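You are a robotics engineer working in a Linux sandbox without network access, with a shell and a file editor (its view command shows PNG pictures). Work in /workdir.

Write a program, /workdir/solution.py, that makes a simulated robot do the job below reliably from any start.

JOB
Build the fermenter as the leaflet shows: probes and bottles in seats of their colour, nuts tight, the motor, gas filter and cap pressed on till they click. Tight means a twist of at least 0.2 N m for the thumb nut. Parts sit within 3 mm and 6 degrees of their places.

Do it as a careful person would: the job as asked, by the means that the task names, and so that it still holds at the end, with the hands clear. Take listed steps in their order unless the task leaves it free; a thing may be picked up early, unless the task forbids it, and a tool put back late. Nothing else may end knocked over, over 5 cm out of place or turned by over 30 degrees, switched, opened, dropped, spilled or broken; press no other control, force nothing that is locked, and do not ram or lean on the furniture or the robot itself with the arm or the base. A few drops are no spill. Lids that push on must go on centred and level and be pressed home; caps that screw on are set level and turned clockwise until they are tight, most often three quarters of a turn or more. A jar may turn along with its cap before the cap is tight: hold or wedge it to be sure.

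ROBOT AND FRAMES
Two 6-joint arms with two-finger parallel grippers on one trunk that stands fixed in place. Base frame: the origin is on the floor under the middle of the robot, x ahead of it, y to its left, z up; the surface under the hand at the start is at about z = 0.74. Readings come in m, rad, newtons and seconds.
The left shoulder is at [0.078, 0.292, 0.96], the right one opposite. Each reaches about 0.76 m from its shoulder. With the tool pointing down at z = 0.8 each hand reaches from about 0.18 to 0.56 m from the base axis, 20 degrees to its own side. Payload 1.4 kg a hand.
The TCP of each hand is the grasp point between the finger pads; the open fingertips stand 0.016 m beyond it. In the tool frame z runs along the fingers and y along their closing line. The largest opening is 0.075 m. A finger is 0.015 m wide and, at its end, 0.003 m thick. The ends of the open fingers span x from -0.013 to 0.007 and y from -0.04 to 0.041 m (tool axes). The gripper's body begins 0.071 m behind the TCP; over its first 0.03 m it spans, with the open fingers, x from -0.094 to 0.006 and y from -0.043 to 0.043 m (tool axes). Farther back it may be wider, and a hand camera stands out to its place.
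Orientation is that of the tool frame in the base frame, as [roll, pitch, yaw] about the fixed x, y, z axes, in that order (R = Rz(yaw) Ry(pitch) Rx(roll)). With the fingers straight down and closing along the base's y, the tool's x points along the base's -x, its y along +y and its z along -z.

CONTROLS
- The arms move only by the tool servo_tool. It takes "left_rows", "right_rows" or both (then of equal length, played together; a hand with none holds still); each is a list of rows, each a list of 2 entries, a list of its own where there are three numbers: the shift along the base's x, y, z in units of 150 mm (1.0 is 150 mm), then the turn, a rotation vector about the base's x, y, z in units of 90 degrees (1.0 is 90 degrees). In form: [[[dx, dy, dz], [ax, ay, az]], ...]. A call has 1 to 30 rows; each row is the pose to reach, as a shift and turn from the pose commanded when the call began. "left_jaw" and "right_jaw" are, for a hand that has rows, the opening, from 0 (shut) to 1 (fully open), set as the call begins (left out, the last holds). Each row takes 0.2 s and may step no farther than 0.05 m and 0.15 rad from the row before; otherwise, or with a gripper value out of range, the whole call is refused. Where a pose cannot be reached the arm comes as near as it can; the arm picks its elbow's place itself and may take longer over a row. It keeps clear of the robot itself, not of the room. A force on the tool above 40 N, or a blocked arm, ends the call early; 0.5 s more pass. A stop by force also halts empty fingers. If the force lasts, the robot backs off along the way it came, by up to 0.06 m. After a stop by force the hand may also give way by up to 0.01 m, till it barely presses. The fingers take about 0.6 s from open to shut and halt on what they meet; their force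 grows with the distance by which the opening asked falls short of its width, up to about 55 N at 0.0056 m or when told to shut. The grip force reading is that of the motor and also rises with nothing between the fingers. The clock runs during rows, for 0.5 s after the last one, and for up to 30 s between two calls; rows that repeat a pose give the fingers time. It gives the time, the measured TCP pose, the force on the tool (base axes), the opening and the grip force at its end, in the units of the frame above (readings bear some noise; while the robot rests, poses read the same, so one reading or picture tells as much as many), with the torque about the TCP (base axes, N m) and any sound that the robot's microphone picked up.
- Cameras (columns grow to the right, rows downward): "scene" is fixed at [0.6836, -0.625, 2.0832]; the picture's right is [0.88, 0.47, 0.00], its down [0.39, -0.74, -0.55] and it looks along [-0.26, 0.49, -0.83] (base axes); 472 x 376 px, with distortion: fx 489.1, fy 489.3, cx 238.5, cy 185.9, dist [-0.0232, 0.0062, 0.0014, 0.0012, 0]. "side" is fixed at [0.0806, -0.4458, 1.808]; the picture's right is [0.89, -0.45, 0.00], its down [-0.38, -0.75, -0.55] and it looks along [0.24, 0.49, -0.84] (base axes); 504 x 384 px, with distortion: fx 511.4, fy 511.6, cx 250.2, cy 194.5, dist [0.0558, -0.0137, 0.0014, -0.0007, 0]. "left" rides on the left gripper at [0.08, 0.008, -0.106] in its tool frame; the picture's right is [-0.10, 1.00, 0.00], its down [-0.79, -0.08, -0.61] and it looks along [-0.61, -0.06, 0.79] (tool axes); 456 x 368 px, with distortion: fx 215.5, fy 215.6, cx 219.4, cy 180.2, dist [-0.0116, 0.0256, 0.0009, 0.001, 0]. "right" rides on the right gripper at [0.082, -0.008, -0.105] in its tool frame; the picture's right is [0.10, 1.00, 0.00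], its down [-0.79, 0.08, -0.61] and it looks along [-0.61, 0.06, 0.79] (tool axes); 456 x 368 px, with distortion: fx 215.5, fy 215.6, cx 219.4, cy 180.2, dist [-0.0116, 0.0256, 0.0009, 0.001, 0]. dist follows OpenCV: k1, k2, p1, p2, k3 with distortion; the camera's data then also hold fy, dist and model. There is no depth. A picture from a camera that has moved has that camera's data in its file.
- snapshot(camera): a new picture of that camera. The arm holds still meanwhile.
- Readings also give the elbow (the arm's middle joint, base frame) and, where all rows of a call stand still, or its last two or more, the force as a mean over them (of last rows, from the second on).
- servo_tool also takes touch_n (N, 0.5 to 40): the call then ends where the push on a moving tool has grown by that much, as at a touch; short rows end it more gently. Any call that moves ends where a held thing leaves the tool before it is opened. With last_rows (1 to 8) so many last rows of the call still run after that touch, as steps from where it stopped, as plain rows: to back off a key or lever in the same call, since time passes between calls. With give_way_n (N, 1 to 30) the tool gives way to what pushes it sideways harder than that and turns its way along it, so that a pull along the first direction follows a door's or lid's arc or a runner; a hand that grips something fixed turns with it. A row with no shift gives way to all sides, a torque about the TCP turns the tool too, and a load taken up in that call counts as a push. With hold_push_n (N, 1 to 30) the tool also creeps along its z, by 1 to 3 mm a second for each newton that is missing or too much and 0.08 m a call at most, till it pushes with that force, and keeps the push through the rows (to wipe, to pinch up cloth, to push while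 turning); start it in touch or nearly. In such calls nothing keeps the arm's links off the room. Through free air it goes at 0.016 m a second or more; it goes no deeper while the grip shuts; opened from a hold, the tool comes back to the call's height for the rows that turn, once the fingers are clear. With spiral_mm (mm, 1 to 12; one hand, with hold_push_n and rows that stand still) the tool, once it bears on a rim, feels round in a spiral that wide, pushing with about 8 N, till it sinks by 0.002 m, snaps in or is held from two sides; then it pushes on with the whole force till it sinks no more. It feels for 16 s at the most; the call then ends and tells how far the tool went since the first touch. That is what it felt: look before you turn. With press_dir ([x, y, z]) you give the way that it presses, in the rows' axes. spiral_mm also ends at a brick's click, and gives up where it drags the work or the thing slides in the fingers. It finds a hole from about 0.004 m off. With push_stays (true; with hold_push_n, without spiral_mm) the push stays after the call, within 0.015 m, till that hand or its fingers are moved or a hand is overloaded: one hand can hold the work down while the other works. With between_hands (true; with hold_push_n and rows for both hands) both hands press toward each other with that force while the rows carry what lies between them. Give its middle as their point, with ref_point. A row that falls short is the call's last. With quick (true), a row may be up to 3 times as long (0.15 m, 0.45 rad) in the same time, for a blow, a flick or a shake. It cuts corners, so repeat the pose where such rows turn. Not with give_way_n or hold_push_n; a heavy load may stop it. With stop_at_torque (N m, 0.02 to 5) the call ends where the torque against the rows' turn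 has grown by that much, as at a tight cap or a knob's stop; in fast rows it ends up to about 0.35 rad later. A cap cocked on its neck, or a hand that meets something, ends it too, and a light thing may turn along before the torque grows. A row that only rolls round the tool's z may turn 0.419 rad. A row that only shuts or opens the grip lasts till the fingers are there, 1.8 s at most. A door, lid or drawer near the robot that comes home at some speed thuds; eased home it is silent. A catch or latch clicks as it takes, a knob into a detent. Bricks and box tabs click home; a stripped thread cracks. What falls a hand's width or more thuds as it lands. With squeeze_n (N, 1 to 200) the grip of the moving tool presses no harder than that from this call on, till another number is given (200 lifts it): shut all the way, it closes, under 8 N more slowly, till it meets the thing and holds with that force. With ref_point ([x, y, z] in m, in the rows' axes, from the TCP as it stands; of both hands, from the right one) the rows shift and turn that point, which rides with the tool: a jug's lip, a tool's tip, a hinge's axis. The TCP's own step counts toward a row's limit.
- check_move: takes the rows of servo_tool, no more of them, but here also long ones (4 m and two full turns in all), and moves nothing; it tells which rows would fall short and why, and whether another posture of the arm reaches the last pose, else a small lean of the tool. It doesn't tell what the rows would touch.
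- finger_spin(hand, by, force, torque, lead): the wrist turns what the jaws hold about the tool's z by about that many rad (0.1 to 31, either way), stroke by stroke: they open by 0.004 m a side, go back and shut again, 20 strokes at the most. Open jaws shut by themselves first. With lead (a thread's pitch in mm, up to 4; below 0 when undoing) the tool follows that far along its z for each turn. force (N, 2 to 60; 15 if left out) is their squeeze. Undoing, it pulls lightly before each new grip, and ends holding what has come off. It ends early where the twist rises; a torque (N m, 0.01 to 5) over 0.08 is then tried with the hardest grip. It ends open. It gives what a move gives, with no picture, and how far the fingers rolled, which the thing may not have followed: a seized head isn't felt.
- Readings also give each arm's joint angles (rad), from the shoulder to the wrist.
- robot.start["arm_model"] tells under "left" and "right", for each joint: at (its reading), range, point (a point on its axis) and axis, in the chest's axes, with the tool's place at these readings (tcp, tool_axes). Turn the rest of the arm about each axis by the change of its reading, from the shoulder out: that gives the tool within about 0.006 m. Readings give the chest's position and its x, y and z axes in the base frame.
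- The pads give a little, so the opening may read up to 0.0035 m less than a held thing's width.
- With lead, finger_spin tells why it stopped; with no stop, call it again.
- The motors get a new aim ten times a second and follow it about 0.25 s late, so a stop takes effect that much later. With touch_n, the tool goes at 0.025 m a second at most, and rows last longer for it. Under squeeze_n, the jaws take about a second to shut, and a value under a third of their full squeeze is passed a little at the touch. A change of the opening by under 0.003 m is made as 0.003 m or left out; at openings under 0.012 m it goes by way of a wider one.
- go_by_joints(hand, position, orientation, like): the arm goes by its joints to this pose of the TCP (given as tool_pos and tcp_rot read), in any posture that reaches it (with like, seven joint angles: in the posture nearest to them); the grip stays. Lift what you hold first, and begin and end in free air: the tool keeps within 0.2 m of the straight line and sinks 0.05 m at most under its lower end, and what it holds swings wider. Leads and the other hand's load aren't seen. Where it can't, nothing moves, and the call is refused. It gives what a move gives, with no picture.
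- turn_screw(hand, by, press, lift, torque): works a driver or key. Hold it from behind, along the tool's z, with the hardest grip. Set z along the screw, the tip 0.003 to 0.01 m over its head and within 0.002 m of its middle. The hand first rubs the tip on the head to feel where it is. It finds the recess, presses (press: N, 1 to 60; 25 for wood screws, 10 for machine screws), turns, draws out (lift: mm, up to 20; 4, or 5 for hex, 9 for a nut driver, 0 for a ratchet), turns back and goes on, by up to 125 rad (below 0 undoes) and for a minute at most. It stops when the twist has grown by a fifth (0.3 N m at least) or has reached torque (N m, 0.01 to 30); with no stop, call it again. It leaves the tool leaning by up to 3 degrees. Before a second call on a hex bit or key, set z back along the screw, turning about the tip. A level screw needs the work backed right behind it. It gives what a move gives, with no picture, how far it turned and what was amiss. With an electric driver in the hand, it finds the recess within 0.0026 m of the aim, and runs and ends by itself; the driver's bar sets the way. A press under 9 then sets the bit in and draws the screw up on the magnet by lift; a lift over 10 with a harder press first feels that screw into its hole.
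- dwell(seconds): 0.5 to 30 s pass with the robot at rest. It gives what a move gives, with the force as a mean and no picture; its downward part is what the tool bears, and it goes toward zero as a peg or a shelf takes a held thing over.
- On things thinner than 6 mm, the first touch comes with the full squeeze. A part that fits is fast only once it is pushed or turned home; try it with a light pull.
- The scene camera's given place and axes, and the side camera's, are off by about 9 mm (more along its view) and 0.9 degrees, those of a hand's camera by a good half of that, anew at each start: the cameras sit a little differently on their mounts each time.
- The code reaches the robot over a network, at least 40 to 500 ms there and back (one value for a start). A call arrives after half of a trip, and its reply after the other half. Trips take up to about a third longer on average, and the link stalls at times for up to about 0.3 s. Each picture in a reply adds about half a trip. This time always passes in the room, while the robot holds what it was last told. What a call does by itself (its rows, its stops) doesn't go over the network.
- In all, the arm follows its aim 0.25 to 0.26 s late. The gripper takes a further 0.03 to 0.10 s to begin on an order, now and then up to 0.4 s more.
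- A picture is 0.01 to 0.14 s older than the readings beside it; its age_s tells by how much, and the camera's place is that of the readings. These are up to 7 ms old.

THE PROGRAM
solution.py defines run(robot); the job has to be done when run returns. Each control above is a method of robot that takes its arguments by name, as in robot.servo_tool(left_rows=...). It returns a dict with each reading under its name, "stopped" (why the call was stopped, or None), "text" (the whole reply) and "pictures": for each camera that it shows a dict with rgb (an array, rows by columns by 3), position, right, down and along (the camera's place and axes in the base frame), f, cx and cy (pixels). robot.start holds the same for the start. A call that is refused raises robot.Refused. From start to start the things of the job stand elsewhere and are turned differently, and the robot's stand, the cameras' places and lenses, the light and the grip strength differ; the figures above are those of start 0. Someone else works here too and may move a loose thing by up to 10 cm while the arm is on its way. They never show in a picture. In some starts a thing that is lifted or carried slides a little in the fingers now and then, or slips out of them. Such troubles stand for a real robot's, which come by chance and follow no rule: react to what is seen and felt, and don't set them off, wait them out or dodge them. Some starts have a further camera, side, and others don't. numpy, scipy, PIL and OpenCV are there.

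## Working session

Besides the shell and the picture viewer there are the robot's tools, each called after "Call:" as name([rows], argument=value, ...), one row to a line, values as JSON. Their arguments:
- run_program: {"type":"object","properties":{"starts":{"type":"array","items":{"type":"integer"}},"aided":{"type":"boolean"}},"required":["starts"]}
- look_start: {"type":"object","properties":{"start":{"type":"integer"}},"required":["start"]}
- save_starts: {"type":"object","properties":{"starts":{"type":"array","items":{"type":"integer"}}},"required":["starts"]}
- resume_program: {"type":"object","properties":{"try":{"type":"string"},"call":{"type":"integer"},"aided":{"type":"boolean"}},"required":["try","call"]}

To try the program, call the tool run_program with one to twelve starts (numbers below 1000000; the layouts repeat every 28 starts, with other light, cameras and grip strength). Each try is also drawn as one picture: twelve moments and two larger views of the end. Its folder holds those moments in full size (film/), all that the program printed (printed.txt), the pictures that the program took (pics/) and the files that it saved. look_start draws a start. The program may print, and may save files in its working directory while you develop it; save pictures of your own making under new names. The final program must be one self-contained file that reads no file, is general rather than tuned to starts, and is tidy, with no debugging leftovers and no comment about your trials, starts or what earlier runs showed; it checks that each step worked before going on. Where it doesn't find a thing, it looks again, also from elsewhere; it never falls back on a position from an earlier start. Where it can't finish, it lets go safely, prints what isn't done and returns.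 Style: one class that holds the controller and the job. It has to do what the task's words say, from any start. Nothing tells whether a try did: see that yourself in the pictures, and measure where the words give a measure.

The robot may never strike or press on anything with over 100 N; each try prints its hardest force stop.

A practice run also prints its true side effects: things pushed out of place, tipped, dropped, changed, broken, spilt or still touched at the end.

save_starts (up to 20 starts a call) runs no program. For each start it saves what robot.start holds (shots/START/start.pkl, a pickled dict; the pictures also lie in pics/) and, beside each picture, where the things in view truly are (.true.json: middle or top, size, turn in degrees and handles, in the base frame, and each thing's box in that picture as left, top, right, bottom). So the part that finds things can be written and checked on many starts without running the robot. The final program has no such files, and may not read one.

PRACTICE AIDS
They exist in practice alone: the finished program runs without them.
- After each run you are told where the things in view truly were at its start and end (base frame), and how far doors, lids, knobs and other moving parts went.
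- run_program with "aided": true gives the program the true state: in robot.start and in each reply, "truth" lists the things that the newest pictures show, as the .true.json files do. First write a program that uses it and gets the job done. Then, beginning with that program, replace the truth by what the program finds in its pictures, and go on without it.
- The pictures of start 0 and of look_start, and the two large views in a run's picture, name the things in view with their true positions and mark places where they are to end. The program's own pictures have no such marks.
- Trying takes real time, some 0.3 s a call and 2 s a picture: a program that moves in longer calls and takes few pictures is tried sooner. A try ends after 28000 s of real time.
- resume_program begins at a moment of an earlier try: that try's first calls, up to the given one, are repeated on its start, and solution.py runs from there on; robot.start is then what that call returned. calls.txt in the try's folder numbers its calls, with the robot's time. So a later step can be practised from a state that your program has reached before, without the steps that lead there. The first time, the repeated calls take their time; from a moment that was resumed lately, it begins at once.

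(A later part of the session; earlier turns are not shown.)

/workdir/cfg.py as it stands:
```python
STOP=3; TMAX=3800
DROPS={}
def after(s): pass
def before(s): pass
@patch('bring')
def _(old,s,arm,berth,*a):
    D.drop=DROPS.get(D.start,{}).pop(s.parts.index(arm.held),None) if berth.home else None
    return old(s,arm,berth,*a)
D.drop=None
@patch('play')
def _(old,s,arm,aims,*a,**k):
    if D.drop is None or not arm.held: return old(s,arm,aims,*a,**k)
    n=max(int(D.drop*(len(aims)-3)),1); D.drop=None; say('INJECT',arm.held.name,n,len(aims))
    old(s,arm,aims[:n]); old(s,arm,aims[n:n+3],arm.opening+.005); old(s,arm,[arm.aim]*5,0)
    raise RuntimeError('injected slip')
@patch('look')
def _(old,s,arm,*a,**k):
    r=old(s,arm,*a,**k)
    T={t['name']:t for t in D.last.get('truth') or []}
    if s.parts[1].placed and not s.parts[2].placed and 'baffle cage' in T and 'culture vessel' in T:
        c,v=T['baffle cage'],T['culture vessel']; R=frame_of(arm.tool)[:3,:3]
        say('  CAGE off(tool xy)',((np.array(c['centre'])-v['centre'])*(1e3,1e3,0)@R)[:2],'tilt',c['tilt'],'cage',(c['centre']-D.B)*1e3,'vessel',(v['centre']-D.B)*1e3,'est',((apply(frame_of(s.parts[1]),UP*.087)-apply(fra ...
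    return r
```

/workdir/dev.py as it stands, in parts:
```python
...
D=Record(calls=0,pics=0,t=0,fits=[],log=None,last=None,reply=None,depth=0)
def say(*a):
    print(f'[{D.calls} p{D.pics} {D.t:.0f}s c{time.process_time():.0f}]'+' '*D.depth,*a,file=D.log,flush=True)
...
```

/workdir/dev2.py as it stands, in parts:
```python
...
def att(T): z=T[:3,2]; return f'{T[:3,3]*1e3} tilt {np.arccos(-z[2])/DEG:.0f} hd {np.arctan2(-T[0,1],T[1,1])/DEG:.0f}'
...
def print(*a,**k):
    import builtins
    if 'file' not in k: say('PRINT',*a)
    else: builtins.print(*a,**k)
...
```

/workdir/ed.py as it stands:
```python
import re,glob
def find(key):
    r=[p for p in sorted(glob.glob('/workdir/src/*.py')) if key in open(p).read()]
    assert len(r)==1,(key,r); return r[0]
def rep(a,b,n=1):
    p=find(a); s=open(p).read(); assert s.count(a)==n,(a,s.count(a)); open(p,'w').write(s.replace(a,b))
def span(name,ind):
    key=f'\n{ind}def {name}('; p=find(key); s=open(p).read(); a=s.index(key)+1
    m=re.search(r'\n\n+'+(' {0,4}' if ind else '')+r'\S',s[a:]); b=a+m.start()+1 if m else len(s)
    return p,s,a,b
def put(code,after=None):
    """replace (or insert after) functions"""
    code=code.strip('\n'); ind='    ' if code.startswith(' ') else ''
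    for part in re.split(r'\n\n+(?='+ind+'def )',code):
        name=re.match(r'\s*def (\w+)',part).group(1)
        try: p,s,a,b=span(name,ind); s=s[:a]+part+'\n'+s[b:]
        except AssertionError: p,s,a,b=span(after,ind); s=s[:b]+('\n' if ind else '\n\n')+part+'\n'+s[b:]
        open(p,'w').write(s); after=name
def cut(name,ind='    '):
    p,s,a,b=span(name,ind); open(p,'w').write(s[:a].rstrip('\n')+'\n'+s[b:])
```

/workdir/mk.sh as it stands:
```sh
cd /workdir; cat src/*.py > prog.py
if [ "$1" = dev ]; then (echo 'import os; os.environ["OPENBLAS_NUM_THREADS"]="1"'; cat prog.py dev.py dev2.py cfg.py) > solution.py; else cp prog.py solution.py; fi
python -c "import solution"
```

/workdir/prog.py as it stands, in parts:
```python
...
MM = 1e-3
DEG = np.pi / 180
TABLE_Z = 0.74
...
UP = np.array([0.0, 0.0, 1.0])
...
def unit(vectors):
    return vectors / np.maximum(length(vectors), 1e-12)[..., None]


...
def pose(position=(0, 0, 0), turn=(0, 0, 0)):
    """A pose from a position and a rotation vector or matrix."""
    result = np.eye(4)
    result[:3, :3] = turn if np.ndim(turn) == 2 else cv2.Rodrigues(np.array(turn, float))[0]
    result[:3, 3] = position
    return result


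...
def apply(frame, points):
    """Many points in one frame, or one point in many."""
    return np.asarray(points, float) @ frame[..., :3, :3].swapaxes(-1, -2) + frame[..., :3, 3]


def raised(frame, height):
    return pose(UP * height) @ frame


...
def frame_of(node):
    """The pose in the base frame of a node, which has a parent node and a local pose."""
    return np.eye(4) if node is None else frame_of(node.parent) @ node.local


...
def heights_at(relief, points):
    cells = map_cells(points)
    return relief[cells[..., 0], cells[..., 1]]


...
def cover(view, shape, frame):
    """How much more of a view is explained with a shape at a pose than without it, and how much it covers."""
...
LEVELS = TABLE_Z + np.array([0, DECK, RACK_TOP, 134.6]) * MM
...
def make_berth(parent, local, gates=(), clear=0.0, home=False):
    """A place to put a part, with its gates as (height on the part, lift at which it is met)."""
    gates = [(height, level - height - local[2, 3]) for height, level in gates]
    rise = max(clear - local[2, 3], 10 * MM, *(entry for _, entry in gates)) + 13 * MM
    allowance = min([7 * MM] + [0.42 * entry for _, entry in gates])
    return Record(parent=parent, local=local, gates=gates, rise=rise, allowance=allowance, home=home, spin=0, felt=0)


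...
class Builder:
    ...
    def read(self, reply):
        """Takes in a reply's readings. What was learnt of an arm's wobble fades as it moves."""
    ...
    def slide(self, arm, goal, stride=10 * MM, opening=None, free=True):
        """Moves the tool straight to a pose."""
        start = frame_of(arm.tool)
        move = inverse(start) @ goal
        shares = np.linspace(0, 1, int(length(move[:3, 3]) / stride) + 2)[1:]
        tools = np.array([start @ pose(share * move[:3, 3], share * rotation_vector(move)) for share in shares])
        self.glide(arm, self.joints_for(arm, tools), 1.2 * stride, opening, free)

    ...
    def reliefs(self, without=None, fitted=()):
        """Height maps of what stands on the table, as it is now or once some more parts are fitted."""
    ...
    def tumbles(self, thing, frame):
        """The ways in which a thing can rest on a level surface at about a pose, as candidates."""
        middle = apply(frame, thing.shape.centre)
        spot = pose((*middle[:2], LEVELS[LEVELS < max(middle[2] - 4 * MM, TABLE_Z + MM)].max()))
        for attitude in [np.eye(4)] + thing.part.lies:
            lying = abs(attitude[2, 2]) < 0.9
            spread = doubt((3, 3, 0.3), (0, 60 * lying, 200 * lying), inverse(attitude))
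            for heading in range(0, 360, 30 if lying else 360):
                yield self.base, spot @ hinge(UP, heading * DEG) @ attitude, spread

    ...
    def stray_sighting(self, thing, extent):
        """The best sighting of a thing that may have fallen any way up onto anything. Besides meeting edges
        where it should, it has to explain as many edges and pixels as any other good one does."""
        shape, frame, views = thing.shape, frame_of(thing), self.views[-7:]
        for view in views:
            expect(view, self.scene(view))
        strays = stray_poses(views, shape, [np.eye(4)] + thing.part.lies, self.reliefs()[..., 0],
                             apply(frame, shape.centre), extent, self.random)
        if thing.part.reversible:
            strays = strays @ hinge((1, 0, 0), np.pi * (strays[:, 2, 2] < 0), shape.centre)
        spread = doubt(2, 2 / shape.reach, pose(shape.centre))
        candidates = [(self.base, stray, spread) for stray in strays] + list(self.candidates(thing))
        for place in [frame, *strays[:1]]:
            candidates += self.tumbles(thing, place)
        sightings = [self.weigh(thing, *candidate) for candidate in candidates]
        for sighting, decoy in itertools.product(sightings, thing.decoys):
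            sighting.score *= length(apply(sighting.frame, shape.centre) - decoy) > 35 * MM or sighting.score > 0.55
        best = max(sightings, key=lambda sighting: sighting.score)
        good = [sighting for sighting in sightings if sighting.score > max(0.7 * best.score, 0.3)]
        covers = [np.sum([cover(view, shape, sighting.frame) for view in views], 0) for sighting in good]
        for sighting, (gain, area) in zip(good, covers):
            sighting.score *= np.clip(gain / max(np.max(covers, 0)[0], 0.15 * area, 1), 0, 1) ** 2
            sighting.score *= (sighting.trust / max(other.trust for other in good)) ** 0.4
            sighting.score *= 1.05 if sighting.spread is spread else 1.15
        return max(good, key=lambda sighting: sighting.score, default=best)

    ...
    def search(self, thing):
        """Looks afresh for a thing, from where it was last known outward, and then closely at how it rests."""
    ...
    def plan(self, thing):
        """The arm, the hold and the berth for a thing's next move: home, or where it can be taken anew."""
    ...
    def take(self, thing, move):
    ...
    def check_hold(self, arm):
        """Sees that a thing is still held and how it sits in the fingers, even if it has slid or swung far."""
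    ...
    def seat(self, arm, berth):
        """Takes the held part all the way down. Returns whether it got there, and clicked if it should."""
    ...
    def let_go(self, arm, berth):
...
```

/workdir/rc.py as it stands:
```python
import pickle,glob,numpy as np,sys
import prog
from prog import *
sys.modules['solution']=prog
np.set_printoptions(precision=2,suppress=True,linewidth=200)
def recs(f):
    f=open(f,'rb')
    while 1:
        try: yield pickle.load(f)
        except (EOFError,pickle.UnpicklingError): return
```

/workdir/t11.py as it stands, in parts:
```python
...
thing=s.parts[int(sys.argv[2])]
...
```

```bash
cd /workdir && python - <<'E'
from ed import *
rep('''        covers = [np.sum([cover(view, shape, sighting.frame) for view in views], 0) for sighting in good]
        for sighting, (gain, area) in zip(good, covers):
            sighting.score *= np.clip(gain / max(np.max(covers, 0)[0], 0.15 * area, 1), 0, 1) ** 2
''','''        covers = [np.sum([cover(view, shape, sighting.frame) for view in views], 0) for sighting in good]
        for sighting, (gain, area) in zip(good, covers):
            if not thing.part.wall:
                sighting.score *= np.clip(gain / max(np.max(covers, 0)[0], 0.15 * area, 1), 0, 1) ** 2
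''')
rep("for stray in strays] + list","for stray in [frame, *strays]] + list")
E
./mk.sh dev; python t11.py 030/147 1 "48,49;48,49,50,51" 0.12 & python t11.py 030/147 1 "48,49,50,51,52,53,54,55;71,72" 0.12 & python t11.py 030/147 1 "60,61,62;67,68,69;55,56,57" 0.015; wait; nproc
```

```text
[48, 49] 0.55@[532. 405. 793.]t89 16s 0.56@[532. 407. 803.]t89 18s 0.55@[532. 406. 793.]t89 18s | true [[0.531, 0.393, 0.79]]
[48, 49, 50, 51] 0.58@[532. 404. 790.]t90 23s 0.58@[532. 404. 790.]t90 25s 0.58@[532. 404. 790.]t90 25s | true [[0.531, 0.393, 0.79]]
[48, 49, 50, 51, 52, 53, 54, 55] 0.70@[530. 406. 790.]t89 25s 0.70@[530. 406. 790.]t89 28s 0.70@[530. 406. 803.]t89 27s | true [[0.531, 0.393, 0.79]]
[71, 72] 0.61@[524. 507. 803.]t91 16s 0.61@[524. 507. 803.]t91 17s 0.61@[525. 507. 803.]t91 17s | true [[0.526, 0.495, 0.79]]
[60, 61, 62] 0.61@[527. 507. 790.]t91 22s 0.61@[527. 507. 790.]t91 26s 0.61@[527. 507. 790.]t91 25s | true [[0.526, 0.495, 0.79]]
[67, 68, 69] 0.55@[526. 508. 790.]t90 26s 0.55@[526. 508. 790.]t90 28s 0.54@[526. 508. 790.]t90 32s | true [[0.526, 0.495, 0.79]]
[55, 56, 57] 0.43@[528. 510. 789.]t89 30s 0.43@[527. 510. 790.]t89 28s 0.44@[527. 510. 790.]t89 24s | true [[0.526, 0.495, 0.79]]
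2
```

```bash
cd /workdir && python - <<'E'
from ed import *
rep('''        spot = pose((*middle[:2], LEVELS[LEVELS < max(middle[2] - 4 * MM, TABLE_Z + MM)].max()))
''','''        ceiling = np.clip(middle[2] - 4 * MM, TABLE_Z + MM, heights_at(self.reliefs()[..., 2], middle) + 5 * MM)
        spot = pose((*middle[:2], LEVELS[LEVELS < ceiling].max()))
''')
E
cp cfg.py old/cfg_base.py; cat >> cfg.py <<'E'
def resumed(s):
    t=s.parts[1]; rest0=None
    for k in range(27):
        t.part.pinch=(89,85.5,82)[k%3]*MM; t.part.drop=.025+.089-t.part.pinch
        try:
            m=s.plan(t); arm=m.arm; D.berth=rest=make_berth(t.parent,t.local); rest0=rest0 or rest
            s.take(t,m); s.robot.dwell(seconds=3); s.slide(arm,raised(frame_of(arm.tool),-.008)); s.check_hold(arm)
            T=[x for x in D.last['truth'] if x['name']=='baffle cage'][0]
            H=t.local; top=apply(H,UP*.0868); r=-np.sign(top[1])*unit(np.array([0,1,0])-H[:3,2]*H[1,2]); p=(top+r*.0465)*1e3; w=frame_of(arm.tool)[:3,:3]@r
            say('RESULT',t.part.pinch*1e3,att(frame_of(arm.tool))[-14:],f'cost {m.cost:.0f} az {(np.arctan2(w[1],w[0])/DEG-T["yaw"])%60:.0f} op {arm.opening*1e3:.1f} sag {H[1,2]*np.sign(top[1])*1e3:.0f}',p,T['tilt'])
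            D.berth=b=make_berth(rest.parent,pose(rest0.local[:3,3],rest.local[:3,:3])); b.spin=9*DEG
            s.seat(arm,b); s.let_go(arm,b)
        except RuntimeError as e: say('RESULT',e); break
E
echo /workdir/runs/030_start147/state1.pkl > resume.txt; ./mk.sh dev; python - <<'E'
import glob,re,numpy as np
R={}
for d in sorted(glob.glob('runs/02[2468]_*')+glob.glob('runs/030_*')):
    for s in re.split(r'\] plan ',open(d+'/log.txt').read())[1:]:
        n=re.match(r'(.*?) (left|right)',s)[1]; j=re.search(r'jaws \(0,\) op (\S+)(.*?)hold moved',s.split('LET GO')[0].split('PRINT')[0],re.S)
        if j and 'held' not in s.split('\n')[0]: R.setdefault(n,[]).append(round(float(j[1])-float(re.findall(r'op (\S+)',j[2])[-1]),1))
for k,v in R.items(): print(k,len(v),sorted(v)[:2],sorted(v)[-8:])
E
```

```text
vessel 70 [-0.3, -0.3] [0.0, 0.0, 0.0, 0.0, 0.0, 0.0, 0.1, 0.3]
cage 59 [0.0, 0.0] [0.0, 0.2, 0.3, 0.3, 0.3, 0.4, 0.6, 0.8]
ring 56 [0.0, 0.0] [0.0, 0.0, 0.0, 0.0, 0.0, 0.0, 0.0, 0.0]
head 46 [0.0, 0.0] [0.2, 0.3, 0.3, 0.3, 0.3, 0.3, 0.4, 0.4]
nut 152 [0.0, 0.0] [0.0, 0.0, 0.0, 0.0, 0.0, 0.0, 0.0, 0.3]
stirrer 42 [0.0, 0.0] [0.0, 0.0, 0.0, 0.0, 0.0, 0.0, 0.0, 0.0]
yellow probe 45 [0.0, 0.0] [0.0, 0.0, 0.0, 0.0, 0.0, 0.0, 0.0, 0.1]
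green tube 52 [0.0, 0.0] [0.0, 0.0, 0.0, 0.0, 0.0, 0.0, 0.1, 0.2]
black tube 42 [0.0, 0.0] [0.0, 0.0, 0.0, 0.0, 0.0, 0.0, 0.0, 0.0]
blue probe 50 [0.0, 0.0] [0.0, 0.0, 0.0, 0.0, 0.0, 0.0, 0.0, 0.0]
motor 42 [-0.3, 0.0] [0.0, 0.0, 0.0, 0.0, 0.0, 0.0, 0.0, 0.0]
condenser 49 [0.0, 0.0] [0.0, 0.0, 0.0, 0.0, 0.0, 0.2, 0.2, 0.4]
cap 54 [0.0, 0.0] [0.0, 0.0, 0.0, 0.0, 0.0, 0.0, 0.0, 0.3]
filter 59 [0.0, 0.0] [0.0, 0.0, 0.0, 0.0, 0.0, 0.0, 0.0, 0.0]
acid bottle 55 [0.0, 0.0] [0.0, 0.0, 0.0, 0.0, 0.0, 0.0, 0.0, 0.0]
alkali bottle 44 [0.0, 0.0] [0.0, 0.0, 0.0, 0.0, 0.0, 0.0, 0.0, 0.0]
vial 45 [0.0, 0.0] [0.0, 0.0, 0.0, 0.0, 0.0, 0.0, 0.0, 0.0]
```

Call:
resume_program(try="030_start147", call=100, aided=true)

```text
start 147: the program ran to its end; ended at 604 s after 205 calls; force stops 0; side effects: ferm baffle is still touched; picture: runs/031_start147/film.png
truly, at the start (base frame, m): culture vessel middle [0.539, 0.449, 0.792], turned -122.0 degrees; baffle cage middle [0.653, 0.65, 0.784], turned 149.0 degrees; sealing ring middle [0.353, 0.476, 0.748], turned -104.0 degrees; fermenter head middle [0.347, 0.749, 0.755], turned -71.0 degrees; stirrer middle [0.409, 0.016, 0.812], turned 19.0 degrees; blue acidity probe middle [0.531, -0.138, 0.83], turned -90.0 degrees; yellow temperature probe middle [0.531, -0.048, 0.83], turned -90.0 degrees; black sampling tube middle [0.531, -0.228, 0.823], turned -90.0 degrees; green gas tube middle [0.531, -0.093, 0.827], turned -90.0 degrees; red condenser middle [0.531, -0.183, 0.886], turned -90.0 degrees; acid bottle middle [0.45, -0.214, 0.778], turned 146.0 degrees; alkali bottle middle [0.629, -0.229, 0.778], turned -144.0 degrees; inoculum vial middle [0.325, -0.037, 0.772], turned -61.0 degrees; thumb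 nut middle [0.26, 0.215, 0.749], turned -177.0 degrees; thumb nut middle [0.576, -0.116, 0.749], turned -50.0 degrees; thumb nut middle [0.305, -0.285, 0.749], turned -178.0 degrees
truly, at the end (base frame, m): culture vessel middle [0.431, 0.199, 0.807], turned -166.0 degrees; baffle cage middle [0.675, 0.622, 0.804], turned -114.0 degrees; sealing ring middle [0.353, 0.476, 0.748], turned -104.0 degrees; fermenter head middle [0.347, 0.749, 0.755], turned -71.0 degrees; stirrer middle [0.409, 0.016, 0.812], turned 19.0 degrees; blue acidity probe middle [0.531, -0.138, 0.83], turned -90.0 degrees; yellow temperature probe middle [0.531, -0.048, 0.83], turned -90.0 degrees; black sampling tube middle [0.531, -0.228, 0.823], turned -90.0 degrees; green gas tube middle [0.531, -0.093, 0.827], turned -90.0 degrees; red condenser middle [0.531, -0.183, 0.886], turned -90.0 degrees; acid bottle middle [0.45, -0.214, 0.778], turned 146.0 degrees; alkali bottle middle [0.629, -0.229, 0.778], turned -144.0 degrees; inoculum vial middle [0.325, -0.037, 0.772], turned -61.0 degrees; thumb nut middle [0.26, 0.215, 0.749], turned -177.0 degrees; thumb nut middle [0.576, -0.116, 0.749], turned -50.0 degrees; thumb nut middle [0.305, -0.285, 0.749], turned -178.0 degrees
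```

```bash
cd /workdir && grep -E "RESULT|EXC|jaws \(0,\)" runs/031_start147/log.txt | sed -E 's/^\[[^]]*\] *//; s/jaws \(0,\) op (\S+).* (\S+)$/\1 \2N/' | paste - - | sort -k4,4n -s
```

```text
7.5 43.2N	RESULT it does not show in the fingers as it should
6.3 44.4N	RESULT 82.0  tilt 45 hd 18 cost 5 az 8 op 6.3 sag 10 [-3.7 -0.3  2. ] 1
6.0 46.1N	RESULT 82.0  tilt 55 hd 31 cost 6 az 48 op 6.0 sag 86 [-3.  -0.2  2.2] 5
6.0 32.6N	RESULT 82.0  tilt 55 hd 27 cost 6 az 10 op 5.4 sag 253 [-2.9  0.2 -2.7] 16
6.6 46.0N	RESULT 85.5  tilt 45 hd 24 cost 5 az 24 op 6.6 sag 2 [-0.6  1.   5.7] 0
7.2 42.0N	RESULT 85.5  tilt 54 hd 21 cost 6 az 56 op 7.2 sag 14 [-2.9 -0.2  5.4] 1
7.8 41.4N	RESULT 85.5  tilt 54 hd 33 cost 6 az 30 op 7.8 sag -0 [-3.   0.3  1.6] 1
7.8 43.0N	RESULT 85.5  tilt 54 hd 30 cost 6 az 59 op 7.8 sag -4 [-3.4 -0.4  2.9] 1
6.0 33.6N	RESULT 89.0  tilt 56 hd 30 cost 6 az 43 op 4.8 sag 335 [-1.5 -0.6 19.1] 22
5.7 32.3N	RESULT 89.0  tilt 54 hd 27 cost 6 az 14 op 4.5 sag 65 [-1.   0.  10.2] 4
7.5 42.2N	RESULT 89.0  tilt 54 hd 24 cost 6 az 33 op 7.2 sag 119 [-1.9  0.1  5.3] 7
6.9 44.6N	RESULT 89.0  tilt 50 hd 21 cost 6 az 3 op 6.9 sag -11 [-0.6  0.6  7.6] 1
```

```bash
cd /workdir && ls && wc -l src/*.py && cat mk.sh && cat cfg.py
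```

```text
__pycache__
an2.py
an3.py
an4.py
armfit.py
b2.py
bundle.py
cfg.py
cg.py
cg2.py
cg3.py
cj.py
cl.py
coarse.py
coarse20.pkl
coarse27.pkl
coarse35.pkl
cr.py
dev.py
dev2.py
dp.py
e1.py
e2.py
e3.py
e4.py
e5.py
e6.py
e7.py
e8.py
ed.py
ex1.py
ex2.py
ex3.py
ex4.py
ex5.py
ex_base.py
fake.py
fin.py
fit20.pkl
fit27.pkl
fit35.pkl
fitfinger.py
fk.sh
geo.py
hm.py
hm2.py
ih.py
jf.py
jm.py
kfit.py
kin.py
lay.py
leaf.py
lg.py
lv.sh
lw.sh
mk.sh
mounts.pkl
mv.py
o1.txt
off.py
old
ov.py
par.json
par0.json
pics
prog.py
ps.py
rc.py
resume.txt
runs
sg.py
sh.sh
sheet.py
shots
sl.py
sm.py
solution.py
src
st.py
st2.py
start0
su.py
sy.py
t.py
t1.py
t10.py
t11.py
t2.py
t3.py
t4.py
t5.py
t6.py
t7.pkl
t7.py
t8.py
t9.py
tab.py
tab2.py
tl.py
tools.py
v
    21 src/a_head.py
   162 src/b_math.py
    30 src/c_paints.py
   490 src/d_vision.py
   258 src/e_parts.py
   179 src/f_state.py
   181 src/g_motion.py
   222 src/h_search.py
   654 src/i_job.py
  2197 total
cd /workdir; cat src/*.py > prog.py
if [ "$1" = dev ]; then (echo 'import os; os.environ["OPENBLAS_NUM_THREADS"]="1"'; cat prog.py dev.py dev2.py cfg.py) > solution.py; else cp prog.py solution.py; fi
python -c "import solution"
STOP=3; TMAX=3800
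DROPS={}
def after(s): pass
def before(s): pass
@patch('bring')
def _(old,s,arm,berth,*a):
    D.drop=DROPS.get(D.start,{}).pop(s.parts.index(arm.held),None) if berth.home else None
    return old(s,arm,berth,*a)
D.drop=None
@patch('play')
def _(old,s,arm,aims,*a,**k):
    if D.drop is None or not arm.held: return old(s,arm,aims,*a,**k)
    n=max(int(D.drop*(len(aims)-3)),1); D.drop=None; say('INJECT',arm.held.name,n,len(aims))
    old(s,arm,aims[:n]); old(s,arm,aims[n:n+3],arm.opening+.005); old(s,arm,[arm.aim]*5,0)
    raise RuntimeError('injected slip')
@patch('look')
def _(old,s,arm,*a,**k):
    r=old(s,arm,*a,**k)
    T={t['name']:t for t in D.last.get('truth') or []}
    if s.parts[1].placed and not s.parts[2].placed and 'baffle cage' in T and 'culture vessel' in T:
        c,v=T['baffle cage'],T['culture vessel']; R=frame_of(arm.tool)[:3,:3]
        say('  CAGE off(tool xy)',((np.array(c['centre'])-v['centre'])*(1e3,1e3,0)@R)[:2],'tilt',c['tilt'],'cage',(c['centre']-D.B)*1e3,'vessel',(v['centre']-D.B)*1e3,'est',((apply(frame_of(s.parts[1]),UP*.087)-apply(frame_of(s.parts[0]),UP*.092))*1e3@R)[:2])
    return r
def resumed(s):
    t=s.parts[1]; rest0=None
    for k in range(27):
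        t.part.pinch=(89,85.5,82)[k%3]*MM; t.part.drop=.025+.089-t.part.pinch
        try:
            m=s.plan(t); arm=m.arm; D.berth=rest=make_berth(t.parent,t.local); rest0=rest0 or rest
            s.take(t,m); s.robot.dwell(seconds=3); s.slide(arm,raised(frame_of(arm.tool),-.008)); s.check_hold(arm)
            T=[x for x in D.last['truth'] if x['name']=='baffle cage'][0]
            H=t.local; top=apply(H,UP*.0868); r=-np.sign(top[1])*unit(np.array([0,1,0])-H[:3,2]*H[1,2]); p=(top+r*.0465)*1e3; w=frame_of(arm.tool)[:3,:3]@r
            say('RESULT',t.part.pinch*1e3,att(frame_of(arm.tool))[-14:],f'cost {m.cost:.0f} az {(np.arctan2(w[1],w[0])/DEG-T["yaw"])%60:.0f} op {arm.opening*1e3:.1f} sag {H[1,2]*np.sign(top[1])*1e3:.0f}',p,T['tilt'])
            D.berth=b=make_berth(rest.parent,pose(rest0.local[:3,3],rest.local[:3,:3])); b.spin=9*DEG
            s.seat(arm,b); s.let_go(arm,b)
        except RuntimeError as e: say('RESULT',e); break
```

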